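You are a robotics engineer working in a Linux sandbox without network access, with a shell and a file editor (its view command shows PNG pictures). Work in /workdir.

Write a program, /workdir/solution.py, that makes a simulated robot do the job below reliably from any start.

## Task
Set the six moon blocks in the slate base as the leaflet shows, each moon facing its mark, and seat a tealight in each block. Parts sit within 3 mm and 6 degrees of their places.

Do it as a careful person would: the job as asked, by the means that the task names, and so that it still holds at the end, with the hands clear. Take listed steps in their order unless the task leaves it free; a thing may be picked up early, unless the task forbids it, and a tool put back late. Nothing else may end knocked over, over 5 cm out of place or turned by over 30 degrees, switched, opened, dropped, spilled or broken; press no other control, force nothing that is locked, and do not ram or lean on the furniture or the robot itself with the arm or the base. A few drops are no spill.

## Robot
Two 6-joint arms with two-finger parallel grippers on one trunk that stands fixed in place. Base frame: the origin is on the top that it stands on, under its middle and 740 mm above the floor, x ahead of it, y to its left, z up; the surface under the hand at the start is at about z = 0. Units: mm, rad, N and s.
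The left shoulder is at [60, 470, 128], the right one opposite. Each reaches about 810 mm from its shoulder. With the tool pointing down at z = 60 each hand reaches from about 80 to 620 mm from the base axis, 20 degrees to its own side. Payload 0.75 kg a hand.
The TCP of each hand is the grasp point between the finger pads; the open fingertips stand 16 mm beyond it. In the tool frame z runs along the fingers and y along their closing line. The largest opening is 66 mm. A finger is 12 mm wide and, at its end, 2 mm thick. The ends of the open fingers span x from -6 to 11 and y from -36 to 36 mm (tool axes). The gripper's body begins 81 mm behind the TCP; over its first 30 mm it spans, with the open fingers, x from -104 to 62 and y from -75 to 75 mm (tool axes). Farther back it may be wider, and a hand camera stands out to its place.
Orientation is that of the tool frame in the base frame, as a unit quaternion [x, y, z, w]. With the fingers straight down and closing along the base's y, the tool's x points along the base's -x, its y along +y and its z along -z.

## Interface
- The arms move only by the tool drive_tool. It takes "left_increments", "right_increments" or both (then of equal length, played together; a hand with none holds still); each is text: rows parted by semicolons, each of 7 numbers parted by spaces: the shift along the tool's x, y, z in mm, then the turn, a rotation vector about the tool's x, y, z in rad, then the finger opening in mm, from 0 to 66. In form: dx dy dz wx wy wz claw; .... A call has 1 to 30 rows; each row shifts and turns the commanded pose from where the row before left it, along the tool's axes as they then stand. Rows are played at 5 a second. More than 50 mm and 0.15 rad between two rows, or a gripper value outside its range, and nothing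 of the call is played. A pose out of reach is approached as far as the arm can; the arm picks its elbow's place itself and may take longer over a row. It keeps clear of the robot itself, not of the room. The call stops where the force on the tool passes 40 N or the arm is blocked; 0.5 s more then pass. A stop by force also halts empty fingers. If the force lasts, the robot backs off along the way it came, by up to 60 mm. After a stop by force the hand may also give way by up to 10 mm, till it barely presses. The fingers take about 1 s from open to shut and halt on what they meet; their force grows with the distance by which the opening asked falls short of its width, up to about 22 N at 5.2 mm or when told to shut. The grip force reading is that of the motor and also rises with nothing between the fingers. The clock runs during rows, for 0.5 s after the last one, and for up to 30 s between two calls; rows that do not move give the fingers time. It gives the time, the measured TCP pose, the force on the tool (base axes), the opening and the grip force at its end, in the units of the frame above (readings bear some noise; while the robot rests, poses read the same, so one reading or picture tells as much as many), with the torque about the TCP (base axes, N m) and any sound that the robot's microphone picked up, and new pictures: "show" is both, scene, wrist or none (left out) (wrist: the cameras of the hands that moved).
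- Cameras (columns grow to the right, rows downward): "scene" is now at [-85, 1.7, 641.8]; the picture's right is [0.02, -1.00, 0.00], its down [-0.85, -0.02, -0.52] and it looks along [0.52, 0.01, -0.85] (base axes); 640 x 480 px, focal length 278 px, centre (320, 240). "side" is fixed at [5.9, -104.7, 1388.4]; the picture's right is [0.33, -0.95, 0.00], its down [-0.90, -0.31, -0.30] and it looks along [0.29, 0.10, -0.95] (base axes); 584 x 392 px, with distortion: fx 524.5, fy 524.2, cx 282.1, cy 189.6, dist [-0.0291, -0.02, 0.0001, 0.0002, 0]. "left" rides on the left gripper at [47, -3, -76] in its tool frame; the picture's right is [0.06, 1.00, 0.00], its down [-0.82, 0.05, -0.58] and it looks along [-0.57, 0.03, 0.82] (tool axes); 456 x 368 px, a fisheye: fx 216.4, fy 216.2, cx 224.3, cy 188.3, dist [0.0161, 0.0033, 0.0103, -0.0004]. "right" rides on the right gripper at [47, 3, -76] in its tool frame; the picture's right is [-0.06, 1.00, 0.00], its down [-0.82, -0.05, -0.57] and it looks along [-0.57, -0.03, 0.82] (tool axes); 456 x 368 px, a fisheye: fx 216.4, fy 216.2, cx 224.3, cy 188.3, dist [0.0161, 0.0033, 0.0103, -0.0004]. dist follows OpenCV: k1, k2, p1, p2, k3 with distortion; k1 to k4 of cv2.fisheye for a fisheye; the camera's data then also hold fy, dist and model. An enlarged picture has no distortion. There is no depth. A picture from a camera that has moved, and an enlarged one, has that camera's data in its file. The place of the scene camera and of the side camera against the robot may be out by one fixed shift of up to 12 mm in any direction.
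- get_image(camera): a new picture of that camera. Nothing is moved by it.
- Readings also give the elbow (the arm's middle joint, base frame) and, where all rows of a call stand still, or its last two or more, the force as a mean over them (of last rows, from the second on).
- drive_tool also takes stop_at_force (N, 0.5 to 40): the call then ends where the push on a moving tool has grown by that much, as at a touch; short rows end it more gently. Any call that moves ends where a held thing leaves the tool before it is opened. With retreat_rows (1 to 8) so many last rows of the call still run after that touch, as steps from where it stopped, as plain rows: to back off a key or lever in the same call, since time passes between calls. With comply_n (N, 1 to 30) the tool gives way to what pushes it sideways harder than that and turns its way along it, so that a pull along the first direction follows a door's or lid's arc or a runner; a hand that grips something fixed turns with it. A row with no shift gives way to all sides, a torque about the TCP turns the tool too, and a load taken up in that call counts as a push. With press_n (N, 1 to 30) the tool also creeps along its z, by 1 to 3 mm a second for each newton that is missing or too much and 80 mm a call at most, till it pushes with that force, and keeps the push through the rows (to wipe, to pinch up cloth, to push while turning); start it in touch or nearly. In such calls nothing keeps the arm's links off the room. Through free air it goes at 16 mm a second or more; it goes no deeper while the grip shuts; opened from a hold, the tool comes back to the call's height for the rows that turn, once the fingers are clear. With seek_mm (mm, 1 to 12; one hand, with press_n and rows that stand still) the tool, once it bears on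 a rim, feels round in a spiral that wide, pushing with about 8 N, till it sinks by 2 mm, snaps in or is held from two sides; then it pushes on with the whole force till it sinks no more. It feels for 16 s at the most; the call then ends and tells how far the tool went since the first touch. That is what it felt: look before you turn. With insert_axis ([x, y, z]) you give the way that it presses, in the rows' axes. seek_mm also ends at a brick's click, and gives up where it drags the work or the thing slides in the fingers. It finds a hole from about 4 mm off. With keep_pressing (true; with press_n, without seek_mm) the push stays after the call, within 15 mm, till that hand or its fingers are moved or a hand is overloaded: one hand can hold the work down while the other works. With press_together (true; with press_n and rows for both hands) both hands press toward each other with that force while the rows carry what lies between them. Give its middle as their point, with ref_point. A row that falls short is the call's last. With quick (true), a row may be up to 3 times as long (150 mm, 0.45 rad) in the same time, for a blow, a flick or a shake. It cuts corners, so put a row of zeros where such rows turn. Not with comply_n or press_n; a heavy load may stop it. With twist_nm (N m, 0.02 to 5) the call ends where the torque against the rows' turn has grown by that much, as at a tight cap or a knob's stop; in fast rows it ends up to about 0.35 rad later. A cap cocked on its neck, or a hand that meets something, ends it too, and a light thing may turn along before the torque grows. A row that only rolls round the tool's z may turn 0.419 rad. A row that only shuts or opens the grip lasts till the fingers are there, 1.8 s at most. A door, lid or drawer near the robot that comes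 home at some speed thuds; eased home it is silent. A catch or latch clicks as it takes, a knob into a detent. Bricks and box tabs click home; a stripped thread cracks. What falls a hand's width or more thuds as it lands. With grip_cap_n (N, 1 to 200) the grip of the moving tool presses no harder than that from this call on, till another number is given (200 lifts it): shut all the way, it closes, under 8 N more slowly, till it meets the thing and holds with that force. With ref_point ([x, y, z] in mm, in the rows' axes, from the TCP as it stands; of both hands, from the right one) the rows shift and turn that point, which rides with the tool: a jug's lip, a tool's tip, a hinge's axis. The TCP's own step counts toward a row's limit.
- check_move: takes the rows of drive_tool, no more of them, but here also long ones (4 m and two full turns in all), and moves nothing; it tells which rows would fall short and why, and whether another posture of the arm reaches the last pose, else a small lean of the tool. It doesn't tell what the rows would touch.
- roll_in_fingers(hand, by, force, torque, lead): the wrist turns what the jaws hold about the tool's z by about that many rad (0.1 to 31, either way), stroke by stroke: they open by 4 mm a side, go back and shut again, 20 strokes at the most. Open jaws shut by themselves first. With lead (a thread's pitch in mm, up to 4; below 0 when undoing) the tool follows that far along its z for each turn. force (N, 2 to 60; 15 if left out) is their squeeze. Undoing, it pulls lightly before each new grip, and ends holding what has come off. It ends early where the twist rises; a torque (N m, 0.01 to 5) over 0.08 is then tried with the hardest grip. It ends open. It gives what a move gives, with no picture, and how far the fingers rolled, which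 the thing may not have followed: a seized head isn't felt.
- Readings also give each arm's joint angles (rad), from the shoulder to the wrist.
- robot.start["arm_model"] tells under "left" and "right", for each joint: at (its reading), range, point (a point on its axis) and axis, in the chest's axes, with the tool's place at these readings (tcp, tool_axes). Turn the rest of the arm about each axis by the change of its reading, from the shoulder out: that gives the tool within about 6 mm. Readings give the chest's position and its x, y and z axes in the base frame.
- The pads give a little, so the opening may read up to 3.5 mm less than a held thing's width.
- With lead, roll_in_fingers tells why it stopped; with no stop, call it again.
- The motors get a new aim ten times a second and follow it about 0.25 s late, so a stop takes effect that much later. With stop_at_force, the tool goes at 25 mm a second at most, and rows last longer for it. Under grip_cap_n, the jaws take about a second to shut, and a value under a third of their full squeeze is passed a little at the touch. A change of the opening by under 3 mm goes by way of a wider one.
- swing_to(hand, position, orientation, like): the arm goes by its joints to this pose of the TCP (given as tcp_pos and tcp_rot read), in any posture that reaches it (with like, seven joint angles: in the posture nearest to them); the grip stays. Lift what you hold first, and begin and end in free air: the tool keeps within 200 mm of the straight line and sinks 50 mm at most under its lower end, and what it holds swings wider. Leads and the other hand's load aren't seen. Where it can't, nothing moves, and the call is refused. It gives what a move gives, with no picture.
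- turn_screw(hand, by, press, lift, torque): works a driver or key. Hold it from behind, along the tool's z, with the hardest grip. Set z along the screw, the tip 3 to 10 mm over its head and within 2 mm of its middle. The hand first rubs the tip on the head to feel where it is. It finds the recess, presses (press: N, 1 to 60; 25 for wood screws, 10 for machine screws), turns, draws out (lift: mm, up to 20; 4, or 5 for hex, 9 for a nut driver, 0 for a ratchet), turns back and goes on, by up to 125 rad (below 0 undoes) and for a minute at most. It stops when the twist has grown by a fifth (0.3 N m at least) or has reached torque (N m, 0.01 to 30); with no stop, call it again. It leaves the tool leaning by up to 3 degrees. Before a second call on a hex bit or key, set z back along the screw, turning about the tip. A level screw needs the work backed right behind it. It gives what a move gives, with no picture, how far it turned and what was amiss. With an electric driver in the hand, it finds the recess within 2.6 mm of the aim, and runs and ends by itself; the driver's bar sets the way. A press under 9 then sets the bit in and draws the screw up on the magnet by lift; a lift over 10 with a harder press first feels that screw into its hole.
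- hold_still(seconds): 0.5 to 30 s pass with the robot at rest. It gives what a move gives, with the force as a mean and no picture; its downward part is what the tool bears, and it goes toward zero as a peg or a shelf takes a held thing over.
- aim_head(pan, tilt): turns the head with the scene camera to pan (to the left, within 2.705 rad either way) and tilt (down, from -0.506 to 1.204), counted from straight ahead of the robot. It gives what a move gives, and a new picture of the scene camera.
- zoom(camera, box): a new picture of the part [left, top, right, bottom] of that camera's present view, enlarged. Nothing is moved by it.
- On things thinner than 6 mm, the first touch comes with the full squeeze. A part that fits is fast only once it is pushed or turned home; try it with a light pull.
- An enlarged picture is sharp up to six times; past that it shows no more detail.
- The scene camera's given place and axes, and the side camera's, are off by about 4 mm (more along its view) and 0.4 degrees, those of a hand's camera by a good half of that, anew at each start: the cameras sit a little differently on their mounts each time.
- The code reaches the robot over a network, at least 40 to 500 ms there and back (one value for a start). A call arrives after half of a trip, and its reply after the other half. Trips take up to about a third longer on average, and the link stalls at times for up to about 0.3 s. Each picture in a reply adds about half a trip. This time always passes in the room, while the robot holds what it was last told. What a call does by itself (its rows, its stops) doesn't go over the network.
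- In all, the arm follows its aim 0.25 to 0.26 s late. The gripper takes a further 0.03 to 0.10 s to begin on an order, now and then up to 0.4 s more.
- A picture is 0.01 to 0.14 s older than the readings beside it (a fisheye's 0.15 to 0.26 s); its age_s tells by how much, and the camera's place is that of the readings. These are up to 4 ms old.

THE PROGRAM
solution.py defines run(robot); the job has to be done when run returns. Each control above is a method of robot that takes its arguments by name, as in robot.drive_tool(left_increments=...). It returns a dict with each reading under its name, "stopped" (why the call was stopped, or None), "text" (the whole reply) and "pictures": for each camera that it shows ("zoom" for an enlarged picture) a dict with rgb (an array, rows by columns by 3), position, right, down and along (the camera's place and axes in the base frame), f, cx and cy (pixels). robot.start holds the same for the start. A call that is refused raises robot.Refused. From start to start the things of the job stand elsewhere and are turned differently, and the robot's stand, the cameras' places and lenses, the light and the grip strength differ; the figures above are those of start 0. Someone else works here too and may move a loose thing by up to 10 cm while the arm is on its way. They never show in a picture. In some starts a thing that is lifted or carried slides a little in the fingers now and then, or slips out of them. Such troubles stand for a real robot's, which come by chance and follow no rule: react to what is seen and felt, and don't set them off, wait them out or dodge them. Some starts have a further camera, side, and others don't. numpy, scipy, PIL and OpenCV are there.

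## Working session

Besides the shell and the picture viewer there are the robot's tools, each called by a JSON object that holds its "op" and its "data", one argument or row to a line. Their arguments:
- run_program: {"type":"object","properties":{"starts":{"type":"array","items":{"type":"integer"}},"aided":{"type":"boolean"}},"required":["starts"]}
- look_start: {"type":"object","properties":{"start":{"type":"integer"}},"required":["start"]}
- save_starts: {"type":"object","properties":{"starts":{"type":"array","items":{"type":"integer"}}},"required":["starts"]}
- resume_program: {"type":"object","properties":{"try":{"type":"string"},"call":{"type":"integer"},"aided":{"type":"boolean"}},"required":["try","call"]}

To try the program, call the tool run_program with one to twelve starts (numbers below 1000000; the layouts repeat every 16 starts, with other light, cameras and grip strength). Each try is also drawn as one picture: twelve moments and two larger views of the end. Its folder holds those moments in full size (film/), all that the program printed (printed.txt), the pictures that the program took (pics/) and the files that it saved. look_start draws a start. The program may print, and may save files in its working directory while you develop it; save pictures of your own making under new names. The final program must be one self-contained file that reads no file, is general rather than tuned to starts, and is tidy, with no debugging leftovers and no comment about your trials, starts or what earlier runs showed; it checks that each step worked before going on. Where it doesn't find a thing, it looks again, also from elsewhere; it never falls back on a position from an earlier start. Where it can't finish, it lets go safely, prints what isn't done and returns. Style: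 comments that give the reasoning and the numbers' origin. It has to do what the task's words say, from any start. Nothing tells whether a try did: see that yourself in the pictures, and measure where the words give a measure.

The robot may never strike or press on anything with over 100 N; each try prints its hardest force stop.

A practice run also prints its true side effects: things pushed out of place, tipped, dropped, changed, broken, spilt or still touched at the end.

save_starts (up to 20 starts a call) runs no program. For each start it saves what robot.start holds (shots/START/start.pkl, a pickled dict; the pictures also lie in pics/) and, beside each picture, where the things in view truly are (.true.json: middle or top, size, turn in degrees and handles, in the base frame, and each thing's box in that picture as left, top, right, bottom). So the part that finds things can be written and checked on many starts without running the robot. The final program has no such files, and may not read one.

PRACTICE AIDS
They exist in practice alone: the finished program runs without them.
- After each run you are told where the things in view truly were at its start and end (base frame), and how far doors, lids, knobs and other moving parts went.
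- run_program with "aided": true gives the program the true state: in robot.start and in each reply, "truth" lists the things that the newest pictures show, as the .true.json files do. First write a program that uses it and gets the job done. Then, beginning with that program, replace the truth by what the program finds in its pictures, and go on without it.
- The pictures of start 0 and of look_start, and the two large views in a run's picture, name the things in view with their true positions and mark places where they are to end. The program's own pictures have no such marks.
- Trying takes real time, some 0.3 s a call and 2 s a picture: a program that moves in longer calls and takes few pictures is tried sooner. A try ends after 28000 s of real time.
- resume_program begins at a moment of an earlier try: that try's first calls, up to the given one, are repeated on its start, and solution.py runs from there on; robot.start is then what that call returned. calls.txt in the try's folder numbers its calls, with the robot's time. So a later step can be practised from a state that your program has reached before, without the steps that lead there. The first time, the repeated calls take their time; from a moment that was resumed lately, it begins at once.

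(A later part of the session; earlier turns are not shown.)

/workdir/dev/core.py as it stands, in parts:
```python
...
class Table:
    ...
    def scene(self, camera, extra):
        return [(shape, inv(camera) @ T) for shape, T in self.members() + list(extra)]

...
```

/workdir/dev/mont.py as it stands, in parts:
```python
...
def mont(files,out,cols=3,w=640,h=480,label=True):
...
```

View /workdir/runs/025_start31009/film.png

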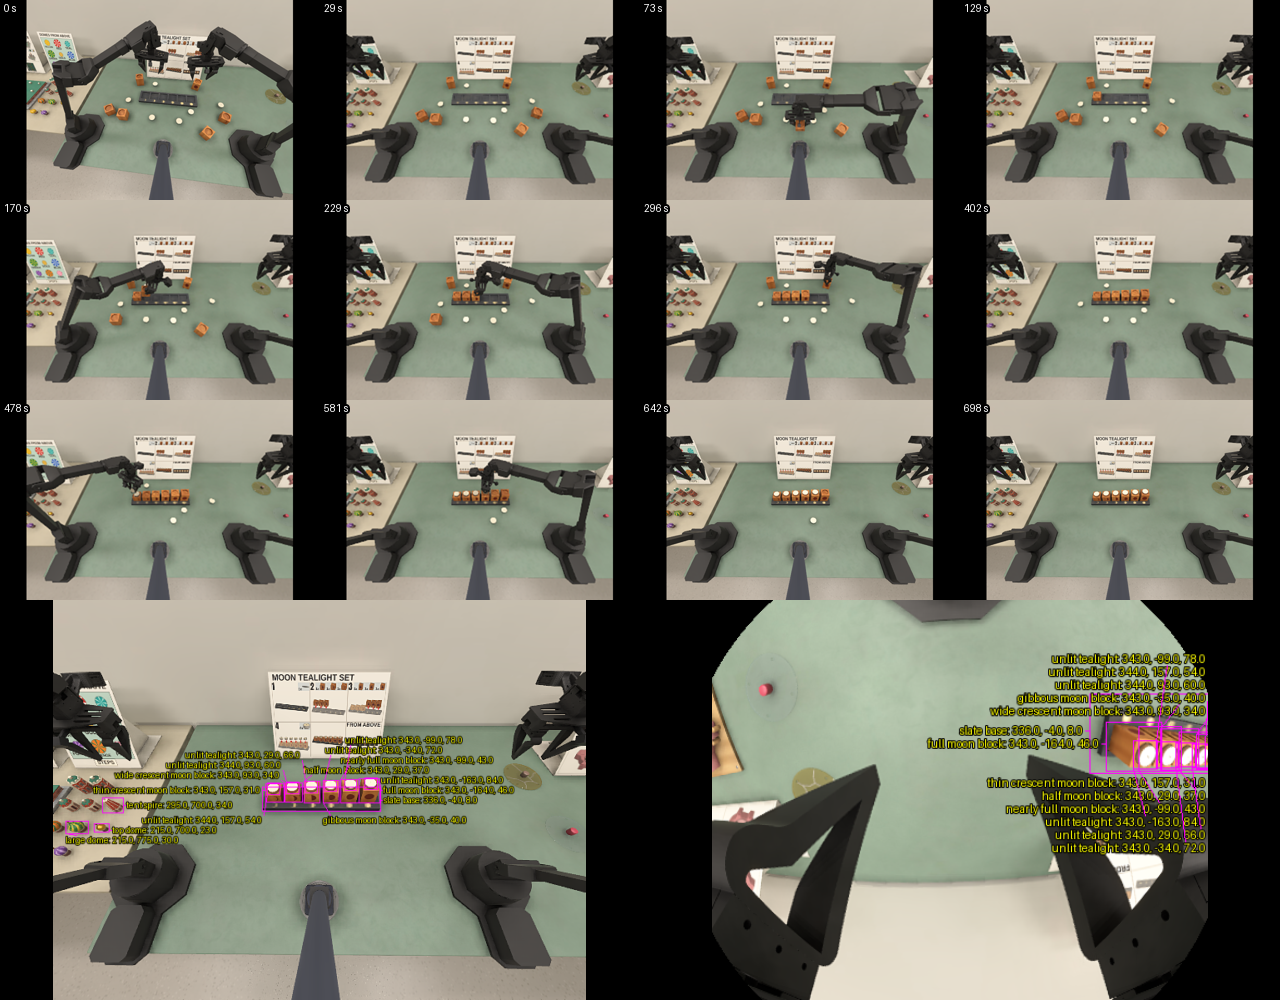

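{"op": "run_program", "data": {
  "starts": [108072,119081,130090,141099,152108,163117,174126,185135],
  "aided": false
}}

```text
start 108072: the program ran to its end; ended at 596 s after 298 calls; force stops 0; side effects: none; picture: runs/026_start108072/film.png
truly, at the start (base frame, mm): slate base middle [420.0, 95.0, 8.0], turned -85.0 degrees; thin crescent moon block middle [208.0, -241.0, 23.0], turned 44.0 degrees; wide crescent moon block middle [556.0, 393.0, 26.0], turned 163.0 degrees; half moon block middle [200.0, -26.0, 29.0], turned 70.0 degrees; gibbous moon block middle [245.0, 106.0, 32.0], turned -168.0 degrees; nearly full moon block middle [532.0, -192.0, 35.0], turned -165.0 degrees; full moon block middle [242.0, 300.0, 38.0], turned -66.0 degrees; unlit tealight middle [534.0, 165.0, 9.0], turned 160.0 degrees; unlit tealight middle [304.0, -98.0, 9.0], turned 143.0 degrees; unlit tealight middle [105.0, 99.0, 9.0], turned -9.0 degrees; unlit tealight middle [264.0, 221.0, 9.0], turned 166.0 degrees; unlit tealight middle [452.0, -166.0, 9.0], turned -27.0 degrees; unlit tealight middle [421.0, -322.0, 9.0], turned -18.0 degrees; leaflet middle [679.0, 20.0, 133.0], turned -90.0 degrees
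truly, at the end (base frame, mm): slate base middle [420.0, 95.0, 8.0], turned -85.0 degrees; thin crescent moon block middle [412.0, 255.0, 31.0], turned -84.0 degrees; wide crescent moon block middle [417.0, 191.0, 34.0], turned -85.0 degrees; half moon block middle [424.0, 127.0, 37.0], turned -85.0 degrees; gibbous moon block middle [430.0, 64.0, 40.0], turned -85.0 degrees; nearly full moon block middle [436.0, 0.0, 43.0], turned -84.0 degrees; full moon block middle [442.0, -64.0, 46.0], turned -85.0 degrees; unlit tealight middle [424.0, 128.0, 66.0], turned 110.0 degrees; unlit tealight middle [429.0, 64.0, 72.0], turned 153.0 degrees; unlit tealight middle [412.0, 255.0, 54.0], turned -55.0 degrees; unlit tealight middle [417.0, 191.0, 60.0], turned -75.0 degrees; unlit tealight middle [436.0, 0.0, 78.0], turned -69.0 degrees; unlit tealight middle [441.0, -64.0, 84.0], turned 83.0 degrees; top dome middle [265.0, 750.0, 23.0], turned -90.0 degrees; tent spire middle [345.0, 750.0, 34.0], turned -90.0 degrees; new pane middle [260.0, -750.0, 12.0], turned -70.0 degrees
All six blocks are set, each with its tealight.

start 119081: the program ran to its end; ended at 646 s after 303 calls; force stops 0; side effects: none; picture: runs/026_start119081/film.png
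truly, at the start (base frame, mm): slate base middle [351.0, -116.0, 8.0], turned -87.0 degrees; thin crescent moon block middle [186.0, -90.0, 23.0], turned 147.0 degrees; wide crescent moon block middle [302.0, 361.0, 26.0], turned -49.0 degrees; half moon block middle [281.0, -394.0, 29.0], turned 156.0 degrees; gibbous moon block middle [111.0, 265.0, 32.0], turned -34.0 degrees; nearly full moon block middle [445.0, -397.0, 35.0], turned -32.0 degrees; full moon block middle [443.0, 254.0, 38.0], turned 160.0 degrees; unlit tealight middle [204.0, 259.0, 9.0], turned 86.0 degrees; unlit tealight middle [233.0, 99.0, 9.0], turned -73.0 degrees; unlit tealight middle [37.0, -197.0, 9.0], turned 149.0 degrees; unlit tealight middle [124.0, 24.0, 9.0], turned -101.0 degrees; unlit tealight middle [227.0, 163.0, 9.0], turned 155.0 degrees; unlit tealight middle [132.0, -197.0, 9.0], turned 158.0 degrees; tent spire middle [195.0, 700.0, 34.0], turned -90.0 degrees; cracked pane middle [345.0, -770.0, 12.0], turned -90.0 degrees; top dome middle [115.0, 700.0, 23.0], turned -90.0 degrees
truly, at the end (base frame, mm): slate base middle [351.0, -116.0, 8.0], turned -87.0 degrees; thin crescent moon block middle [349.0, 45.0, 31.0], turned -87.0 degrees; wide crescent moon block middle [353.0, -19.0, 34.0], turned -87.0 degrees; half moon block middle [356.0, -84.0, 37.0], turned -87.0 degrees; gibbous moon block middle [360.0, -147.0, 40.0], turned -87.0 degrees; nearly full moon block middle [364.0, -211.0, 43.0], turned -87.0 degrees; full moon block middle [367.0, -275.0, 46.0], turned -87.0 degrees; unlit tealight middle [348.0, 45.0, 54.0], turned -157.0 degrees; unlit tealight middle [355.0, -84.0, 66.0], turned -48.0 degrees; unlit tealight middle [367.0, -274.0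, 84.0], turned 4.0 degrees; unlit tealight middle [361.0, -146.0, 72.0], turned -134.0 degrees; unlit tealight middle [354.0, -19.0, 60.0], turned 150.0 degrees; unlit tealight middle [364.0, -211.0, 78.0], turned 93.0 degrees; tent spire middle [195.0, 700.0, 34.0], turned -90.0 degrees; top dome middle [115.0, 700.0, 23.0], turned -90.0 degrees; cracked pane middle [345.0, -770.0, 12.0], turned -90.0 degrees
All six blocks are set, each with its tealight.

start 130090: the program ran to its end; ended at 495 s after 258 calls; force stops 0; side effects: none; picture: runs/026_start130090/film.png
truly, at the start (base frame, mm): slate base middle [289.0, 76.0, 8.0], turned -85.0 degrees; thin crescent moon block middle [166.0, 102.0, 23.0], turned -81.0 degrees; wide crescent moon block middle [156.0, 314.0, 26.0], turned 55.0 degrees; half moon block middle [333.0, -221.0, 29.0], turned 47.0 degrees; gibbous moon block middle [260.0, 447.0, 32.0], turned 26.0 degrees; nearly full moon block middle [218.0, -181.0, 35.0], turned 127.0 degrees; full moon block middle [353.0, 403.0, 38.0], turned -52.0 degrees; unlit tealight middle [156.0, 230.0, 9.0], turned -112.0 degrees; unlit tealight middle [62.0, 194.0, 9.0], turned 46.0 degrees; unlit tealight middle [316.0, 323.0, 9.0], turned -81.0 degrees; unlit tealight middle [75.0, 264.0, 9.0], turned 57.0 degrees; unlit tealight middle [146.0, -78.0, 9.0], turned -69.0 degrees; unlit tealight middle [318.0, -312.0, 9.0], turned 53.0 degrees; leaflet middle [517.0, 124.0, 133.0], turned -88.0 degrees
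truly, at the end (base frame, mm): slate base middle [289.0, 76.0, 8.0], turned -85.0 degrees; thin crescent moon block middle [282.0, 235.0, 31.0], turned -85.0 degrees; wide crescent moon block middle [288.0, 172.0, 34.0], turned -85.0 degrees; half moon block middle [294.0, 108.0, 37.0], turned -85.0 degrees; gibbous moon block middle [299.0, 45.0, 40.0], turned -85.0 degrees; nearly full moon block middle [304.0, -19.0, 43.0], turned -85.0 degrees; full moon block middle [311.0, -84.0, 46.0], turned -85.0 degrees; unlit tealight middle [299.0, 45.0, 72.0], turned 161.0 degrees; unlit tealight middle [288.0, 173.0, 60.0], turned -150.0 degrees; unlit tealight middle [283.0, 236.0, 54.0], turned -40.0 degrees; unlit tealight middle [294.0, 108.0, 66.0], turned -27.0 degrees; unlit tealight middle [310.0, -83.0, 84.0], turned 2.0 degrees; unlit tealight middle [304.0, -19.0, 78.0], turned -123.0 degrees; cracked pane middle [345.0, -670.0, 12.0], turned -90.0 degrees; new pane middle [110.0, -700.0, 12.0], turned -70.0 degrees
All six blocks are set, each with its tealight.

start 141099: the program ran to its end; ended at 619 s after 309 calls; force stops 0; side effects: none; picture: runs/026_start141099/film.png
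truly, at the start (base frame, mm): slate base middle [278.0, 70.0, 8.0], turned -90.0 degrees; thin crescent moon block middle [269.0, -293.0, 23.0], turned 67.0 degrees; wide crescent moon block middle [164.0, 339.0, 26.0], turned 52.0 degrees; half moon block middle [332.0, -379.0, 29.0], turned -111.0 degrees; gibbous moon block middle [166.0, 247.0, 32.0], turned 142.0 degrees; nearly full moon block middle [421.0, -226.0, 35.0], turned -136.0 degrees; full moon block middle [445.0, 354.0, 38.0], turned 88.0 degrees; unlit tealight middle [89.0, 7.0, 9.0], turned -126.0 degrees; unlit tealight middle [-22.0, 91.0, 9.0], turned 111.0 degrees; unlit tealight middle [364.0, 129.0, 9.0], turned -69.0 degrees; unlit tealight middle [142.0, -196.0, 9.0], turned -47.0 degrees; unlit tealight middle [173.0, 111.0, 9.0], turned -76.0 degrees; unlit tealight middle [171.0, -70.0, 9.0], turned -65.0 degrees; leaflet middle [516.0, 61.0, 133.0], turned -89.0 degrees
truly, at the end (base frame, mm): slate base middle [278.0, 70.0, 8.0], turned -90.0 degrees; thin crescent moon block middle [284.0, 231.0, 31.0], turned -90.0 degrees; wide crescent moon block middle [286.0, 165.0, 34.0], turned -90.0 degrees; half moon block middle [285.0, 103.0, 37.0], turned -90.0 degrees; gibbous moon block middle [285.0, 38.0, 40.0], turned -90.0 degrees; nearly full moon block middle [285.0, -26.0, 43.0], turned -90.0 degrees; full moon block middle [285.0, -89.0, 46.0], turned -90.0 degrees; unlit tealight middle [284.0, -26.0, 78.0], turned 126.0 degrees; unlit tealight middle [285.0, 103.0, 66.0], turned -87.0 degrees; unlit tealight middle [286.0, 166.0, 60.0], turned -12.0 degrees; unlit tealight middle [284.0, -90.0, 84.0], turned -128.0 degrees; unlit tealight middle [285.0, 231.0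, 54.0], turned 39.0 degrees; unlit tealight middle [286.0, 37.0, 72.0], turned -49.0 degrees; cracked pane middle [345.0, -670.0, 12.0], turned -90.0 degrees; new pane middle [110.0, -700.0, 12.0], turned -70.0 degrees; tent spire middle [195.0, 800.0, 34.0], turned -90.0 degrees
the left hand doesn't find the thin crescent block as it should be
the left arm fell short: out of reach
All six blocks are set, each with its tealight.

start 152108: the program ran to its end; ended at 635 s after 307 calls; force stops 0; side effects: none; picture: runs/026_start152108/film.png
truly, at the start (base frame, mm): slate base middle [367.0, 44.0, 8.0], turned -88.0 degrees; thin crescent moon block middle [182.0, 59.0, 23.0], turned 24.0 degrees; wide crescent moon block middle [396.0, 356.0, 26.0], turned 104.0 degrees; half moon block middle [254.0, -34.0, 29.0], turned 84.0 degrees; gibbous moon block middle [274.0, 358.0, 32.0], turned -27.0 degrees; nearly full moon block middle [447.0, -231.0, 35.0], turned 153.0 degrees; full moon block middle [480.0, 154.0, 38.0], turned 86.0 degrees; unlit tealight middle [190.0, 202.0, 9.0], turned -161.0 degrees; unlit tealight middle [216.0, -191.0, 9.0], turned -16.0 degrees; unlit tealight middle [263.0, 265.0, 9.0], turned 151.0 degrees; unlit tealight middle [513.0, 282.0, 9.0], turned -179.0 degrees; unlit tealight middle [470.0, -36.0, 9.0], turned -73.0 degrees; unlit tealight middle [155.0, -258.0, 9.0], turned -25.0 degrees; leaflet middle [624.0, -38.0, 133.0], turned -90.0 degrees
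truly, at the end (base frame, mm): slate base middle [367.0, 44.0, 8.0], turned -88.0 degrees; thin crescent moon block middle [369.0, 204.0, 31.0], turned -87.0 degrees; wide crescent moon block middle [371.0, 140.0, 34.0], turned -87.0 degrees; half moon block middle [374.0, 76.0, 37.0], turned -88.0 degrees; gibbous moon block middle [375.0, 13.0, 40.0], turned -88.0 degrees; nearly full moon block middle [378.0, -52.0, 43.0], turned -88.0 degrees; full moon block middle [381.0, -116.0, 46.0], turned -88.0 degrees; unlit tealight middle [371.0, 140.0, 60.0], turned 10.0 degrees; unlit tealight middle [378.0, -51.0, 78.0], turned 161.0 degrees; unlit tealight middle [374.0, 76.0, 66.0], turned 24.0 degrees; unlit tealight middle [369.0, 204.0, 54.0], turned -8.0 degrees; unlit tealight middle [375.0, 13.0, 72.0], turned 17.0 degrees; unlit tealight middle [380.0, -115.0, 84.0], turned -98.0 degrees; new pane middle [210.0, -700.0, 12.0], turned -70.0 degrees; cracked pane middle [445.0, -670.0, 12.0], turned -90.0 degrees; tent spire middle [295.0, 800.0, 34.0], turned -90.0 degrees
All six blocks are set, each with its tealight.

start 163117: the program ran to its end; ended at 653 s after 315 calls; force stops 0; side effects: none; picture: runs/026_start163117/film.png
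truly, at the start (base frame, mm): slate base middle [428.0, 20.0, 8.0], turned -90.0 degrees; thin crescent moon block middle [119.0, -66.0, 23.0], turned -16.0 degrees; wide crescent moon block middle [346.0, 422.0, 26.0], turned 2.0 degrees; half moon block middle [510.0, -287.0, 29.0], turned 134.0 degrees; gibbous moon block middle [176.0, 201.0, 32.0], turned 120.0 degrees; nearly full moon block middle [264.0, -281.0, 35.0], turned 7.0 degrees; full moon block middle [500.0, 379.0, 38.0], turned -89.0 degrees; unlit tealight middle [302.0, 25.0, 9.0], turned 21.0 degrees; unlit tealight middle [354.0, 301.0, 9.0], turned -152.0 degrees; unlit tealight middle [221.0, 53.0, 9.0], turned -141.0 degrees; unlit tealight middle [202.0, -88.0, 9.0], turned -105.0 degrees; unlit tealight middle [297.0, -72.0, 9.0], turned 48.0 degrees; unlit tealight middle [520.0, -207.0, 9.0], turned 100.0 degrees; leaflet middle [625.0, 51.0, 133.0], turned -97.0 degrees
truly, at the end (base frame, mm): slate base middle [428.0, 20.0, 8.0], turned -90.0 degrees; thin crescent moon block middle [435.0, 181.0, 31.0], turned -90.0 degrees; wide crescent moon block middle [434.0, 117.0, 34.0], turned -90.0 degrees; half moon block middle [435.0, 52.0, 37.0], turned -90.0 degrees; gibbous moon block middle [435.0, -12.0, 40.0], turned -90.0 degrees; nearly full moon block middle [435.0, -75.0, 43.0], turned -90.0 degrees; full moon block middle [435.0, -140.0, 46.0], turned -90.0 degrees; unlit tealight middle [434.0, 117.0, 60.0], turned -61.0 degrees; unlit tealight middle [434.0, 52.0, 66.0], turned -35.0 degrees; unlit tealight middle [436.0, 181.0, 54.0], turned 80.0 degrees; unlit tealight middle [435.0, -75.0, 78.0], turned 155.0 degrees; unlit tealight middle [436.0, -141.0, 84.0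], turned 126.0 degrees; unlit tealight middle [434.0, -12.0, 72.0], turned 105.0 degrees; top dome middle [265.0, 750.0, 23.0], turned -90.0 degrees; tent spire middle [345.0, 750.0, 34.0], turned -90.0 degrees; new pane middle [260.0, -750.0, 12.0], turned -70.0 degrees
All six blocks are set, each with its tealight.

start 174126: the program ran to its end; ended at 490 s after 266 calls; force stops 0; side effects: none; picture: runs/026_start174126/film.png
truly, at the start (base frame, mm): slate base middle [308.0, -77.0, 8.0], turned -89.0 degrees; thin crescent moon block middle [233.0, -454.0, 23.0], turned 57.0 degrees; wide crescent moon block middle [235.0, 380.0, 26.0], turned -2.0 degrees; half moon block middle [51.0, -120.0, 29.0], turned -96.0 degrees; gibbous moon block middle [400.0, 269.0, 32.0], turned -14.0 degrees; nearly full moon block middle [488.0, -221.0, 35.0], turned 49.0 degrees; full moon block middle [142.0, 127.0, 38.0], turned 61.0 degrees; unlit tealight middle [323.0, 203.0, 9.0], turned 80.0 degrees; unlit tealight middle [388.0, 168.0, 9.0], turned -139.0 degrees; unlit tealight middle [180.0, 33.0, 9.0], turned 100.0 degrees; unlit tealight middle [212.0, -212.0, 9.0], turned 175.0 degrees; unlit tealight middle [274.0, -332.0, 9.0], turned 62.0 degrees; unlit tealight middle [120.0, -262.0, 9.0], turned -16.0 degrees; leaflet middle [563.0, 79.0, 133.0], turned -90.0 degrees
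truly, at the end (base frame, mm): slate base middle [308.0, -77.0, 8.0], turned -89.0 degrees; thin crescent moon block middle [313.0, 82.0, 31.0], turned -89.0 degrees; wide crescent moon block middle [313.0, 20.0, 34.0], turned -89.0 degrees; half moon block middle [315.0, -45.0, 37.0], turned -89.0 degrees; gibbous moon block middle [315.0, -109.0, 40.0], turned -89.0 degrees; nearly full moon block middle [316.0, -173.0, 43.0], turned -89.0 degrees; full moon block middle [317.0, -237.0, 46.0], turned -89.0 degrees; unlit tealight middle [314.0, 82.0, 54.0], turned 168.0 degrees; unlit tealight middle [314.0, 19.0, 60.0], turned 139.0 degrees; unlit tealight middle [315.0, -45.0, 66.0], turned 34.0 degrees; unlit tealight middle [315.0, -109.0, 72.0], turned -139.0 degrees; unlit tealight middle [316.0, -173.0, 78.0], turned 30.0 degrees; unlit tealight middle [317.0, -236.0, 84.0], turned -96.0 degrees; tent spire middle [245.0, 700.0, 34.0], turned -90.0 degrees; top dome middle [165.0, 700.0, 23.0], turned -90.0 degrees; large dome middle [165.0, 775.0, 30.0], turned -90.0 degrees
All six blocks are set, each with its tealight.

start 185135: the program ran to its end; ended at 589 s after 312 calls; force stops 0; side effects: none; picture: runs/026_start185135/film.png
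truly, at the start (base frame, mm): slate base middle [360.0, -32.0, 8.0], turned -90.0 degrees; thin crescent moon block middle [91.0, -87.0, 23.0], turned 89.0 degrees; wide crescent moon block middle [329.0, 431.0, 26.0], turned -56.0 degrees; half moon block middle [458.0, -263.0, 29.0], turned 90.0 degrees; gibbous moon block middle [115.0, 64.0, 32.0], turned 42.0 degrees; nearly full moon block middle [180.0, -319.0, 35.0], turned -156.0 degrees; full moon block middle [509.0, 279.0, 38.0], turned 142.0 degrees; unlit tealight middle [264.0, 101.0, 9.0], turned -165.0 degrees; unlit tealight middle [477.0, -86.0, 9.0], turned -108.0 degrees; unlit tealight middle [230.0, 224.0, 9.0], turned -113.0 degrees; unlit tealight middle [302.0, -368.0, 9.0], turned 33.0 degrees; unlit tealight middle [210.0, 6.0, 9.0], turned -120.0 degrees; unlit tealight middle [212.0, -177.0, 9.0], turned -51.0 degrees; leaflet middle [627.0, -63.0, 133.0], turned -91.0 degrees
truly, at the end (base frame, mm): slate base middle [360.0, -32.0, 8.0], turned -90.0 degrees; thin crescent moon block middle [365.0, 128.0, 31.0], turned -90.0 degrees; wide crescent moon block middle [366.0, 65.0, 34.0], turned -90.0 degrees; half moon block middle [367.0, 1.0, 37.0], turned -90.0 degrees; gibbous moon block middle [367.0, -64.0, 40.0], turned -90.0 degrees; nearly full moon block middle [367.0, -128.0, 43.0], turned -90.0 degrees; full moon block middle [367.0, -192.0, 46.0], turned -90.0 degrees; unlit tealight middle [366.0, 65.0, 60.0], turned -85.0 degrees; unlit tealight middle [367.0, -63.0, 72.0], turned -52.0 degrees; unlit tealight middle [366.0, 128.0, 54.0], turned -7.0 degrees; unlit tealight middle [367.0, 1.0, 66.0], turned -160.0 degrees; unlit tealight middle [368.0, -128.0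, 78.0], turned -88.0 degrees; unlit tealight middle [367.0, -192.0, 84.0], turned 100.0 degrees; tent spire middle [295.0, 700.0, 34.0], turned -90.0 degrees; top dome middle [215.0, 700.0, 23.0], turned -90.0 degrees; large dome middle [215.0, 775.0, 30.0], turned -90.0 degrees
All six blocks are set, each with its tealight.
```

```bash
cd /workdir && ls runs/025_start20000/pics | tail -6; ls runs/025_start20000/pics | wc -l; ls runs/025_start20000/film; cat runs/026_start141099/printed.txt; cat dev/mont.py | head -30; tail -8 runs/025_start20000/calls.txt
```

```text
334_scene.json
334_scene.png
335_zoom.json
335_zoom.png
336_zoom.json
336_zoom.png
278
00_0s.png
01_31s.png
02_71s.png
03_105s.png
04_143s.png
05_190s.png
06_229s.png
07_304s.png
08_406s.png
09_503s.png
10_546s.png
11_590s.png
the left hand doesn't find the thin crescent block as it should be
the left arm fell short: out of reach
All six blocks are set, each with its tealight.
import sys,cv2,numpy as np
def mont(files,out,cols=3,w=640,h=480,label=True):
    ims=[]
    for f in files:
        im=cv2.imread(f) if isinstance(f,str) else f
        s=min(w/im.shape[1],h/im.shape[0]); im=cv2.resize(im,None,fx=s,fy=s,interpolation=cv2.INTER_AREA if s<1 else cv2.INTER_CUBIC)
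        c=np.zeros((h,w,3),np.uint8); c[:im.shape[0],:im.shape[1]]=im[:h,:w]
        if label and isinstance(f,str): cv2.putText(c,f.split('/')[-1],(3,14),0,0.45,(0,255,255),1)
        ims.append(c)
    while len(ims)%cols: ims.append(np.zeros((h,w,3),np.uint8))
    cv2.imwrite(out,np.vstack([np.hstack(ims[i:i+cols]) for i in range(0,len(ims),cols)]))
if __name__=='__main__':
    mont(sys.argv[5:],sys.argv[1],int(sys.argv[2]),int(sys.argv[3]),int(sys.argv[4]))
290 579.7 s drive_tool
291 579.8 s zoom
292 582.3 s drive_tool
293 584.5 s drive_tool
294 589.4 s drive_tool
295 589.5 s get_image
296 589.7 s zoom
297 590.2 s zoom
```

```bash
cd /workdir && cat > /tmp/ends.py <<'E'
import sys,glob,os,json,cv2,numpy as np
sys.path.insert(0,'dev')
from mont import mont
ims=[]
for d in sorted(glob.glob('runs/025_*')+glob.glob('runs/026_*'),key=lambda d:int(d.split('start')[1])):
    fs=sorted(glob.glob(d+'/pics/*.png'),key=lambda f:int(os.path.basename(f).split('_')[0]))
    k=max(i for i,f in enumerate(fs) if f.endswith('scene.png'))
    im=cv2.imread(fs[k+1]); h=im.shape[0]
    im=im[h//5:h*4//5].copy()
    cv2.putText(im,d.split('start')[1],(5,22),0,0.8,(0,0,255),2)
    ims.append(im)
print(ims[0].shape)
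mont(ims[:8],'/tmp/ends_a.png',2,760,342); mont(ims[8:],'/tmp/ends_b.png',2,760,342)
E
python3 /tmp/ends.py
```

```text
(288, 640, 3)
```

View /tmp/ends_a.png

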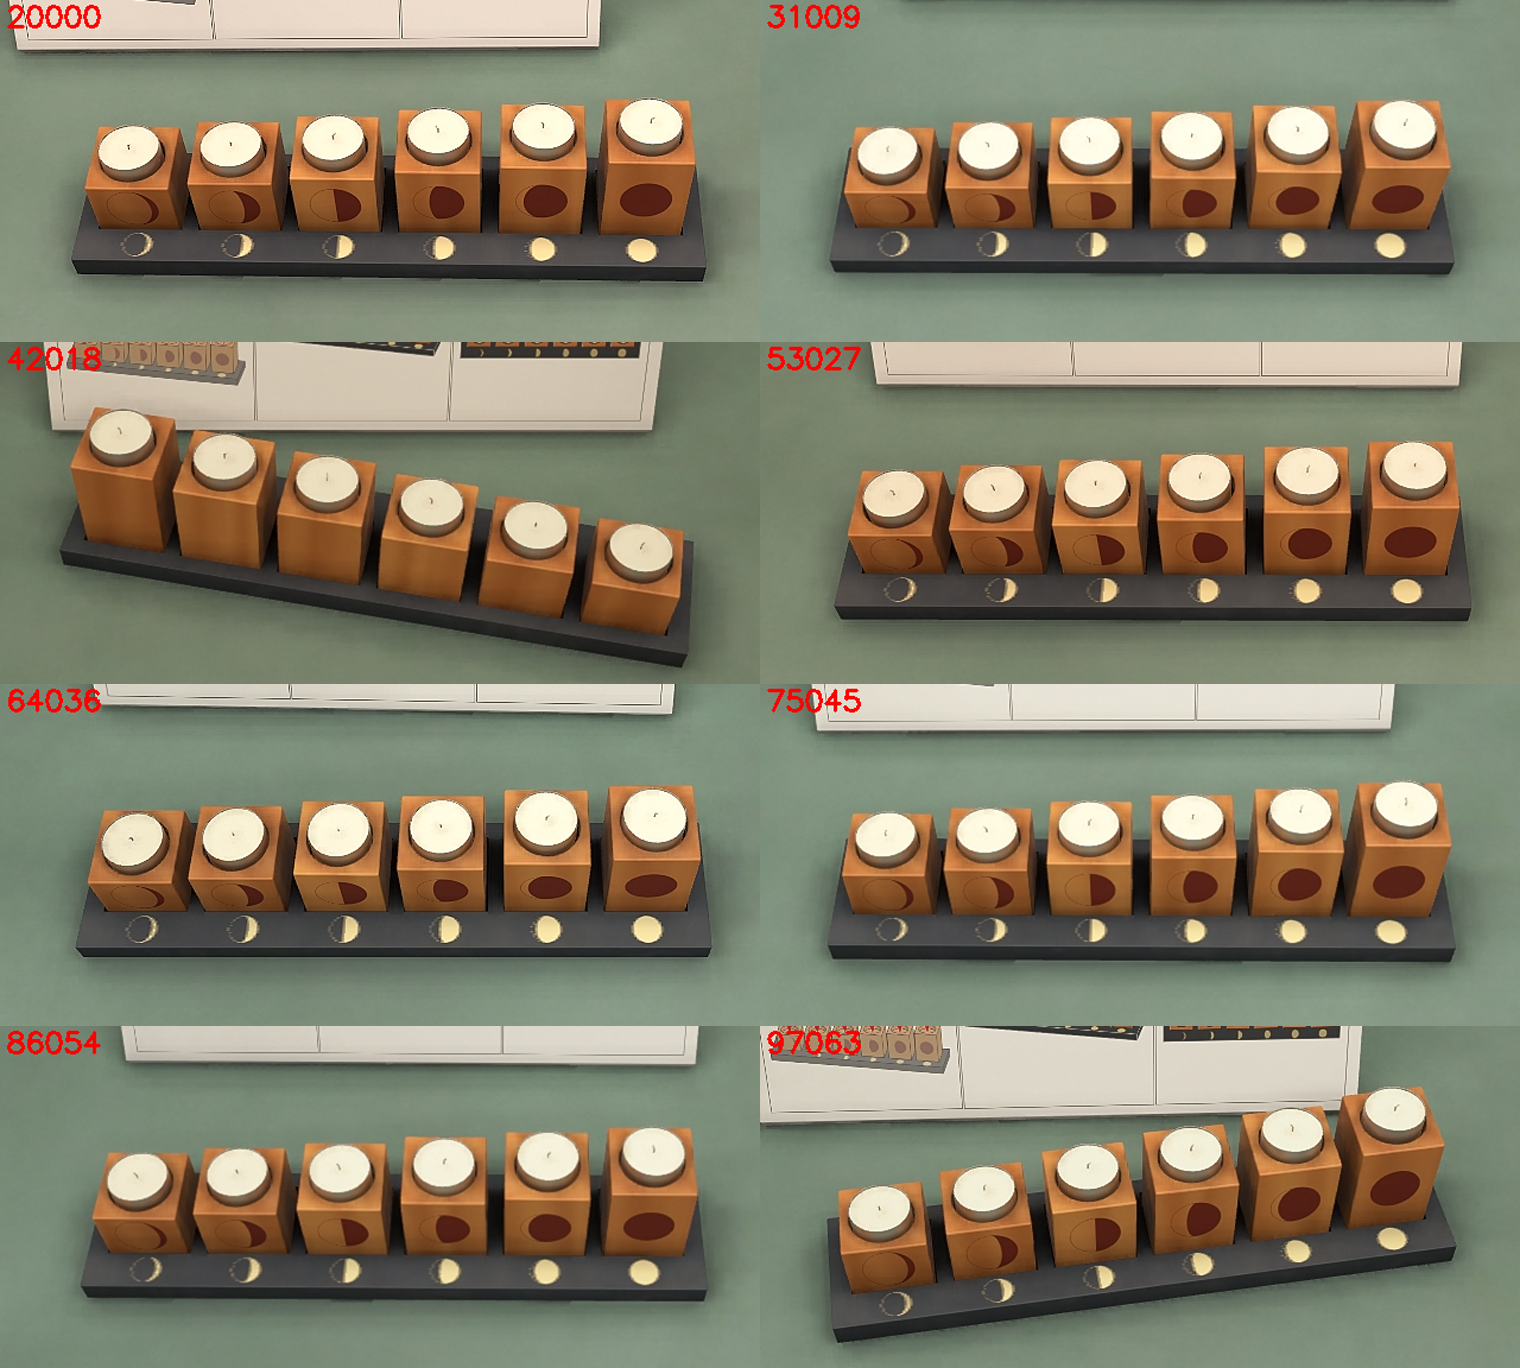

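View /tmp/ends_b.png

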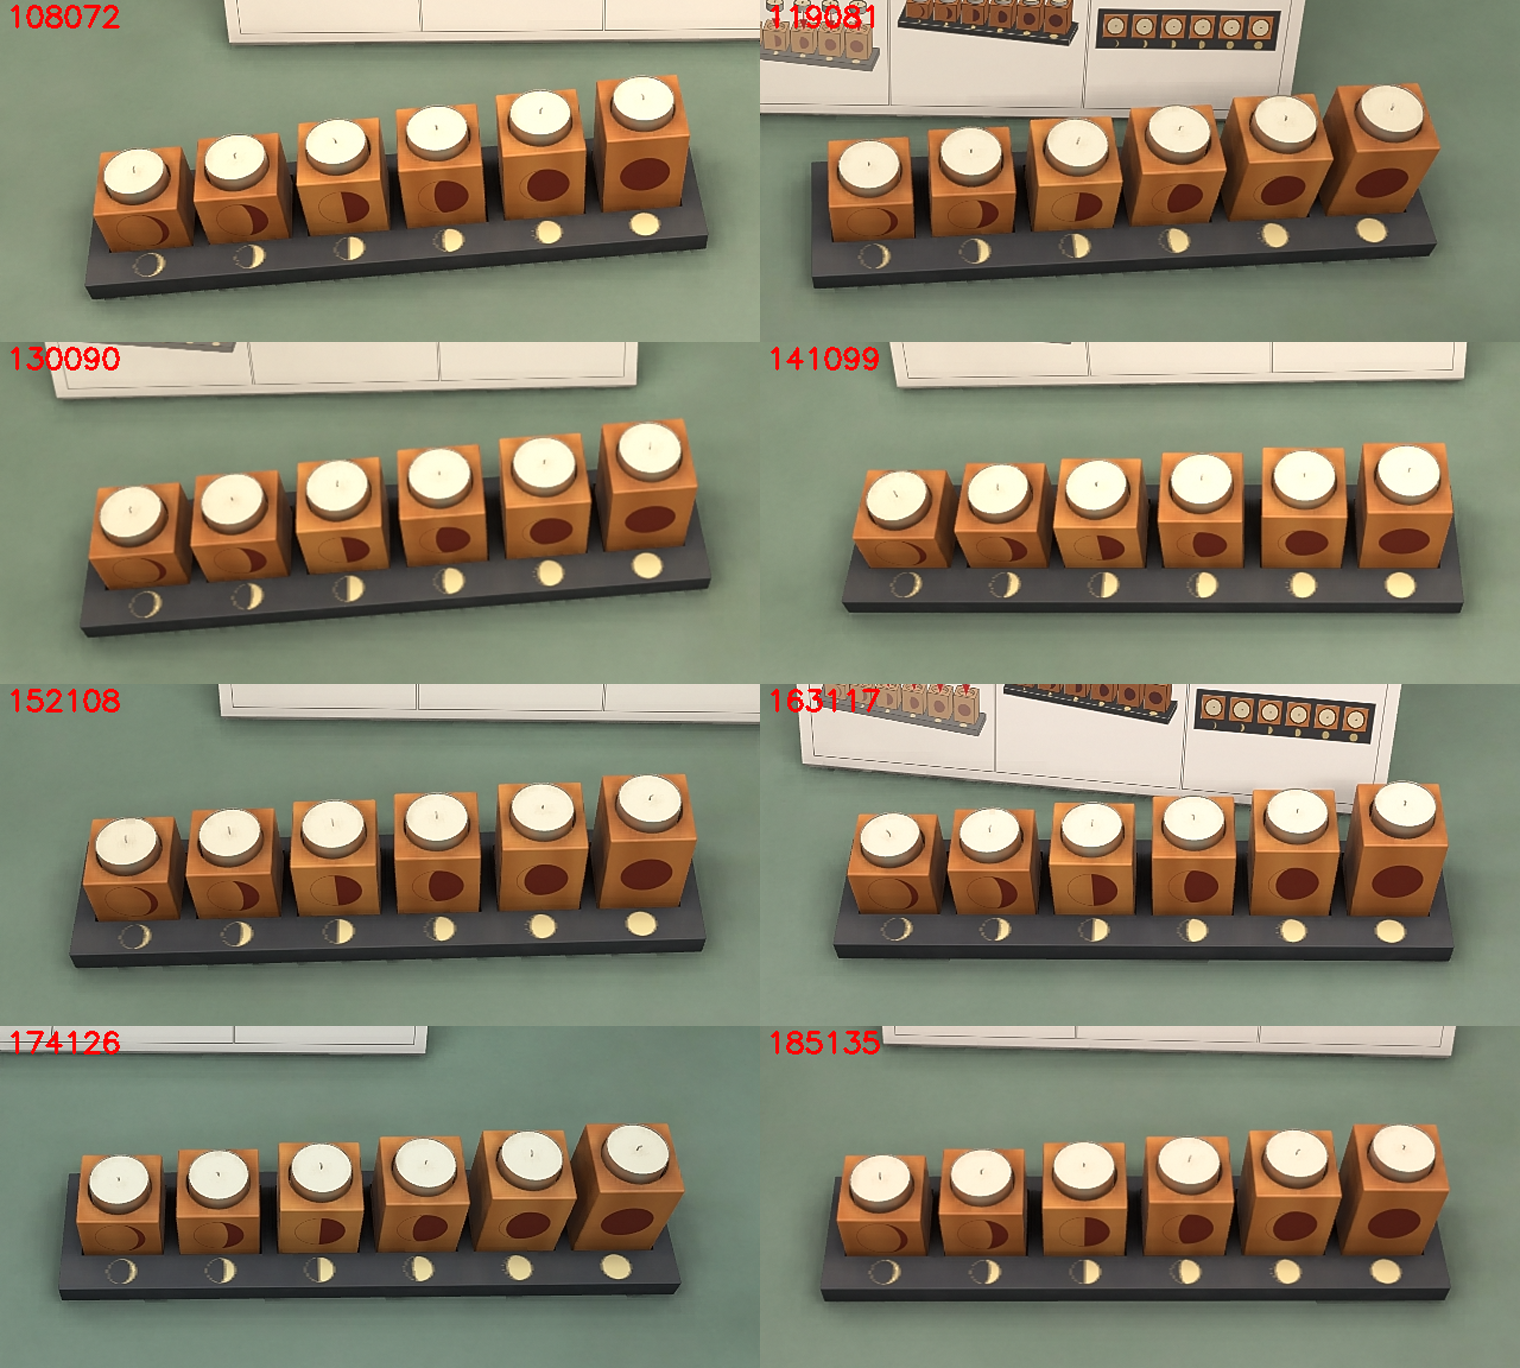

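```bash
cd /workdir && cat > /tmp/seq.py <<'E'
import sys,glob,os,json,cv2,numpy as np
sys.path.insert(0,'dev')
from mont import mont
def scenes(d):
    fs=sorted(glob.glob(d+'/pics/*scene.png'),key=lambda f:int(os.path.basename(f).split('_')[0]))
    out=[]
    for f in fs[2:]:
        im=cv2.imread(f)[150:400,110:530].copy()
        cv2.putText(im,d.split('start')[1]+' '+os.path.basename(f).split('_')[0],(3,14),0,0.5,(0,0,255),1)
        out.append(im)
    return out
for d in sys.argv[1:]:
    ims=scenes(d); print(d,len(ims))
    mont(ims,'/tmp/seq_%s.png'%d.split('start')[1],4,420,250)
E
python3 /tmp/seq.py runs/025_start42018 runs/025_start53027 runs/025_start75045 runs/025_start97063 runs/026_start141099 runs/025_start31009
```

```text
runs/025_start42018 15
runs/025_start53027 15
runs/025_start75045 16
runs/025_start97063 18
runs/026_start141099 17
runs/025_start31009 16
```

View /tmp/seq_141099.png

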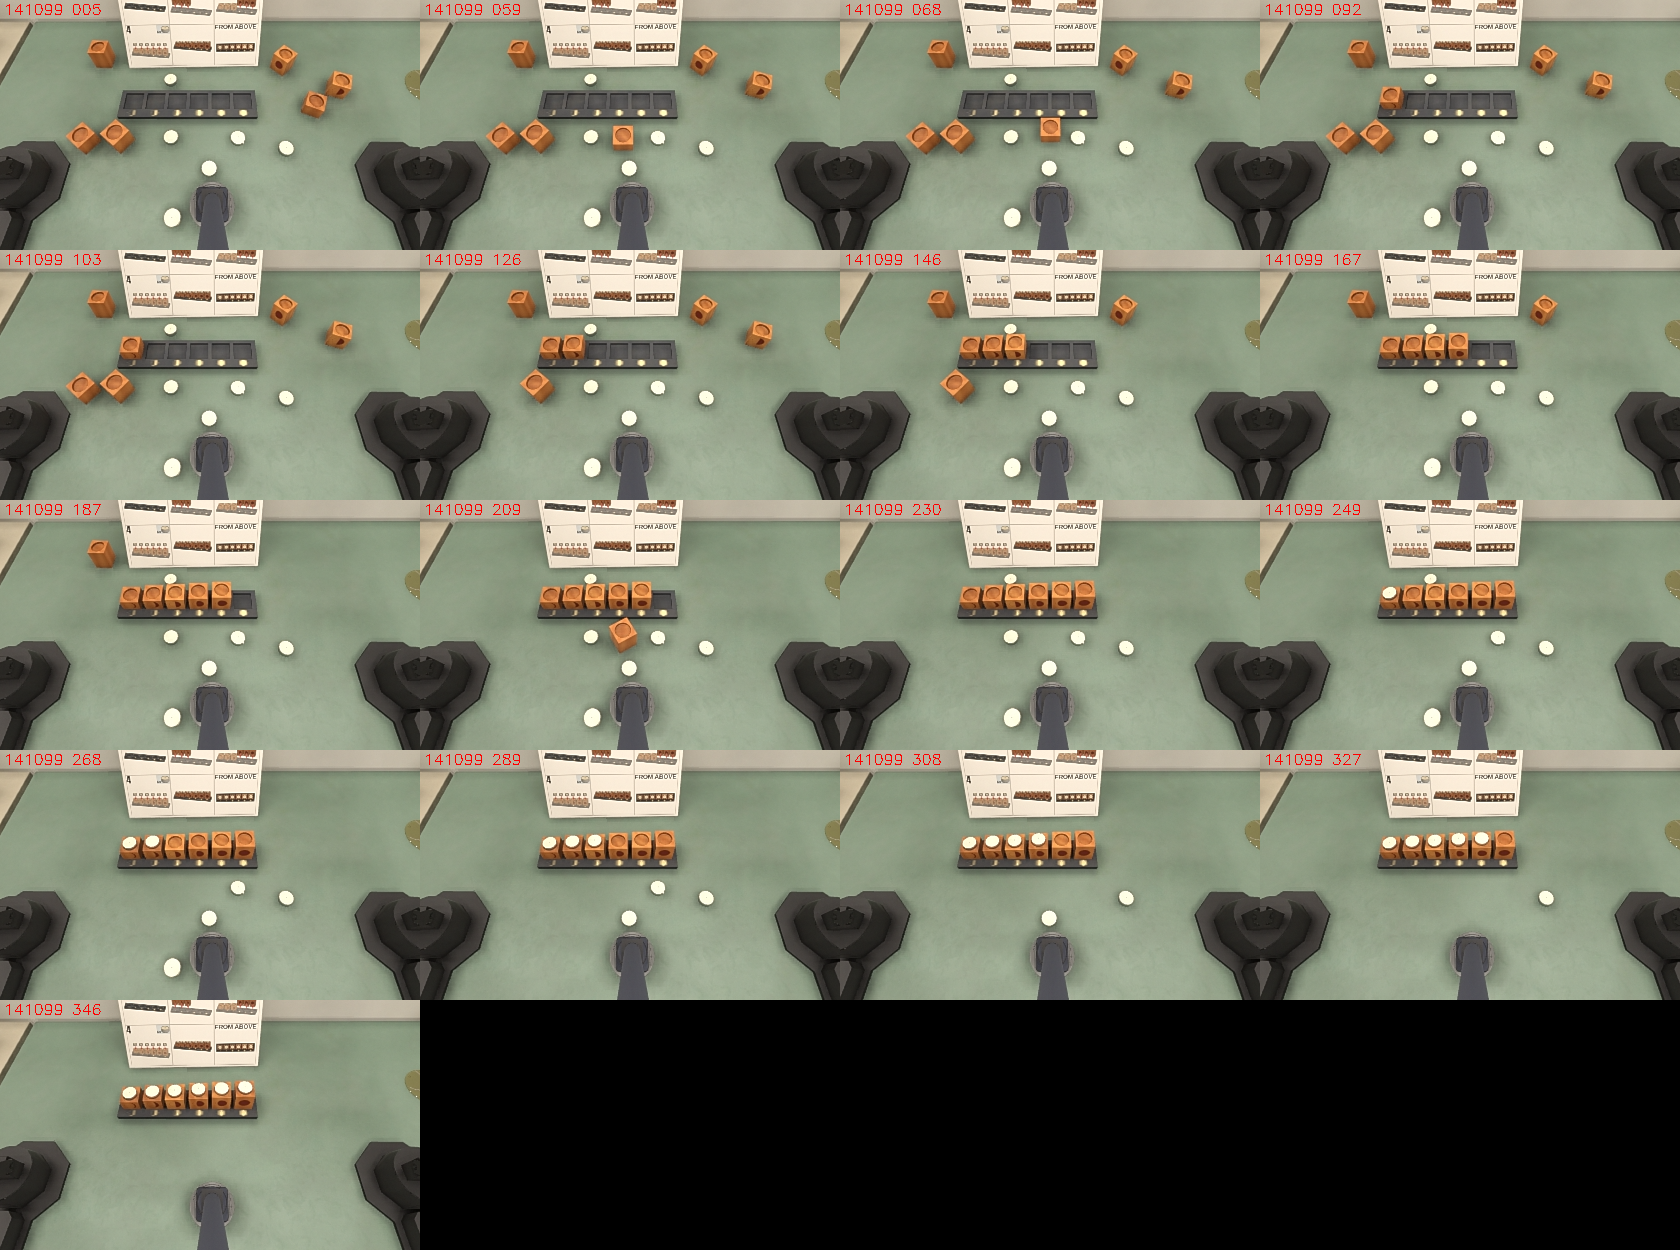

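View /tmp/seq_31009.png

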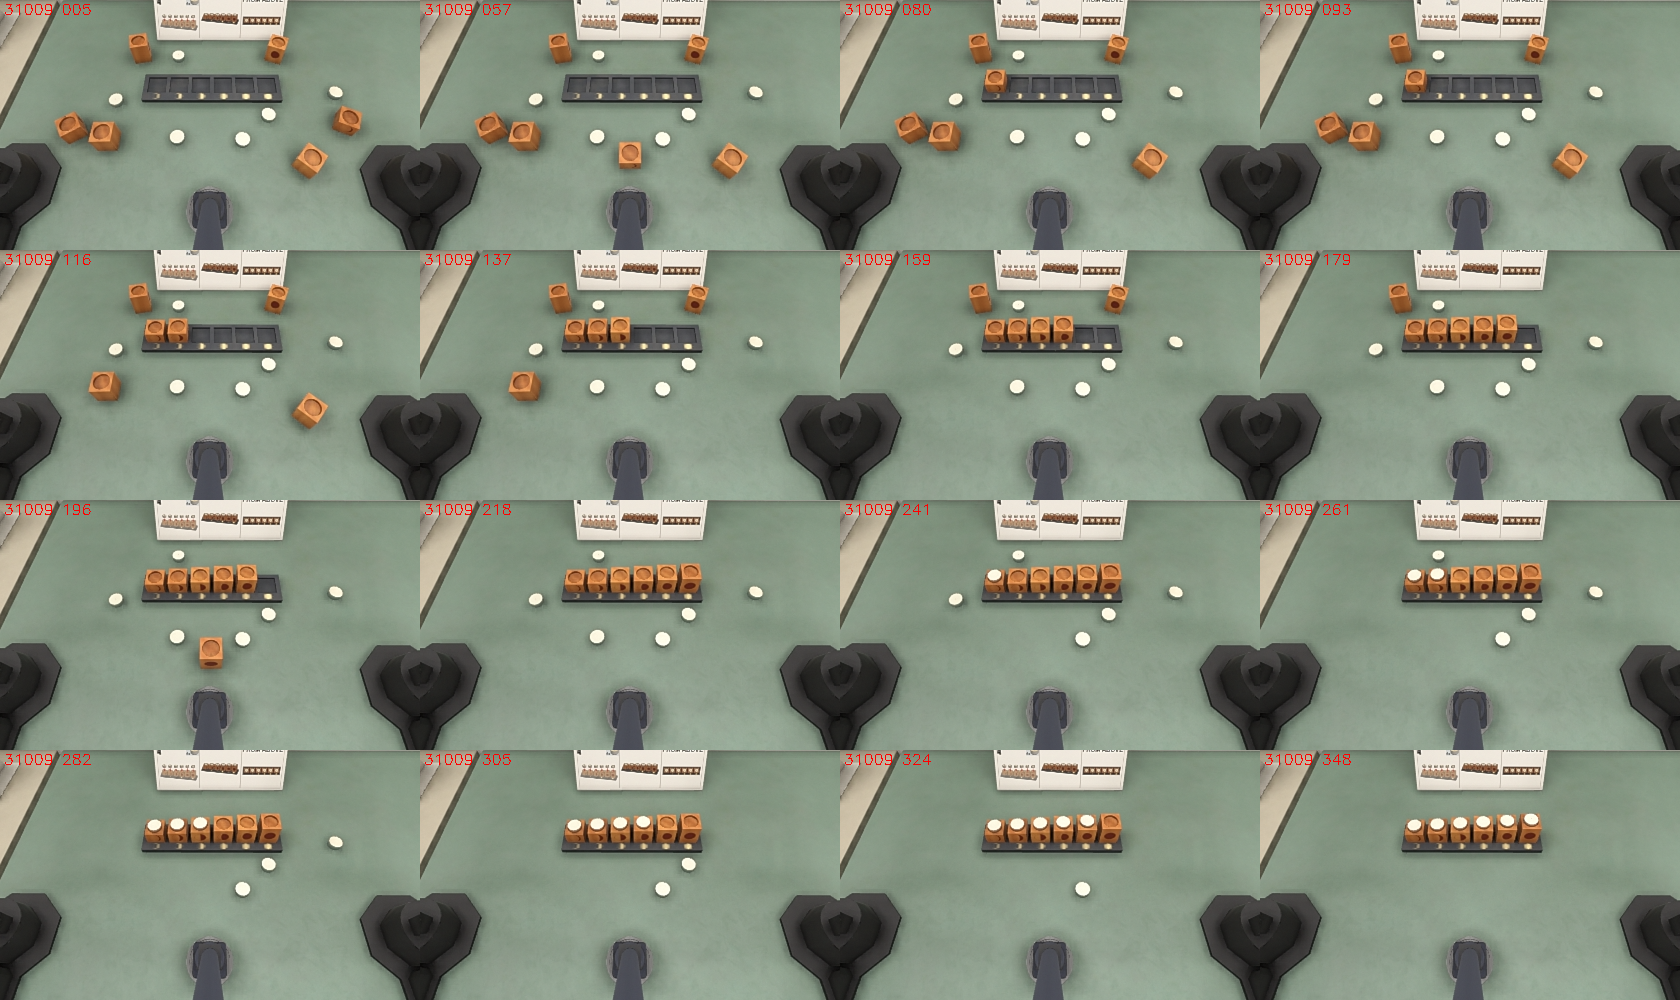

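```bash
cd /workdir && cat > /tmp/seq2.py <<'E'
import sys,glob,os,cv2,numpy as np
sys.path.insert(0,'dev')
from mont import mont
for d in ['runs/025_start42018','runs/025_start53027','runs/025_start75045','runs/025_start97063']:
    fs=sorted(glob.glob(d+'/pics/*scene.png'),key=lambda f:int(os.path.basename(f).split('_')[0]))[2:]
    print(d,[int(os.path.basename(f).split('_')[0]) for f in fs])
E
python3 /tmp/seq2.py; ls runs/026_start141099/pics | grep png | awk -F_ '$1>=59 && $1<=69'; sed -n 45,62p runs/026_start141099/calls.txt
```

```text
runs/025_start42018 [5, 63, 84, 110, 120, 154, 176, 196, 219, 238, 258, 281, 305, 332, 352]
runs/025_start53027 [5, 67, 90, 116, 137, 157, 180, 206, 232, 254, 274, 299, 308, 328, 348]
runs/025_start75045 [5, 67, 90, 117, 142, 170, 200, 207, 227, 248, 267, 291, 315, 338, 362, 381]
runs/025_start97063 [5, 59, 89, 116, 138, 163, 183, 200, 231, 254, 271, 303, 323, 344, 363, 387, 407, 425]
059_scene.png
060_zoom.png
061_zoom.png
064_zoom.png
065_zoom.png
068_scene.png
069_zoom.png
45 89.2 s drive_tool
46 89.3 s get_image
47 89.5 s zoom
48 89.8 s zoom
49 96.3 s drive_tool
50 96.4 s zoom
51 97.9 s zoom
52 104.2 s drive_tool
53 104.3 s get_image
54 104.5 s zoom
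55 110.3 s drive_tool
56 110.3 s zoom
57 111.2 s zoom
58 115.3 s drive_tool
59 115.4 s zoom
60 118.0 s drive_tool
61 118.1 s zoom
62 121.7 s drive_tool
```

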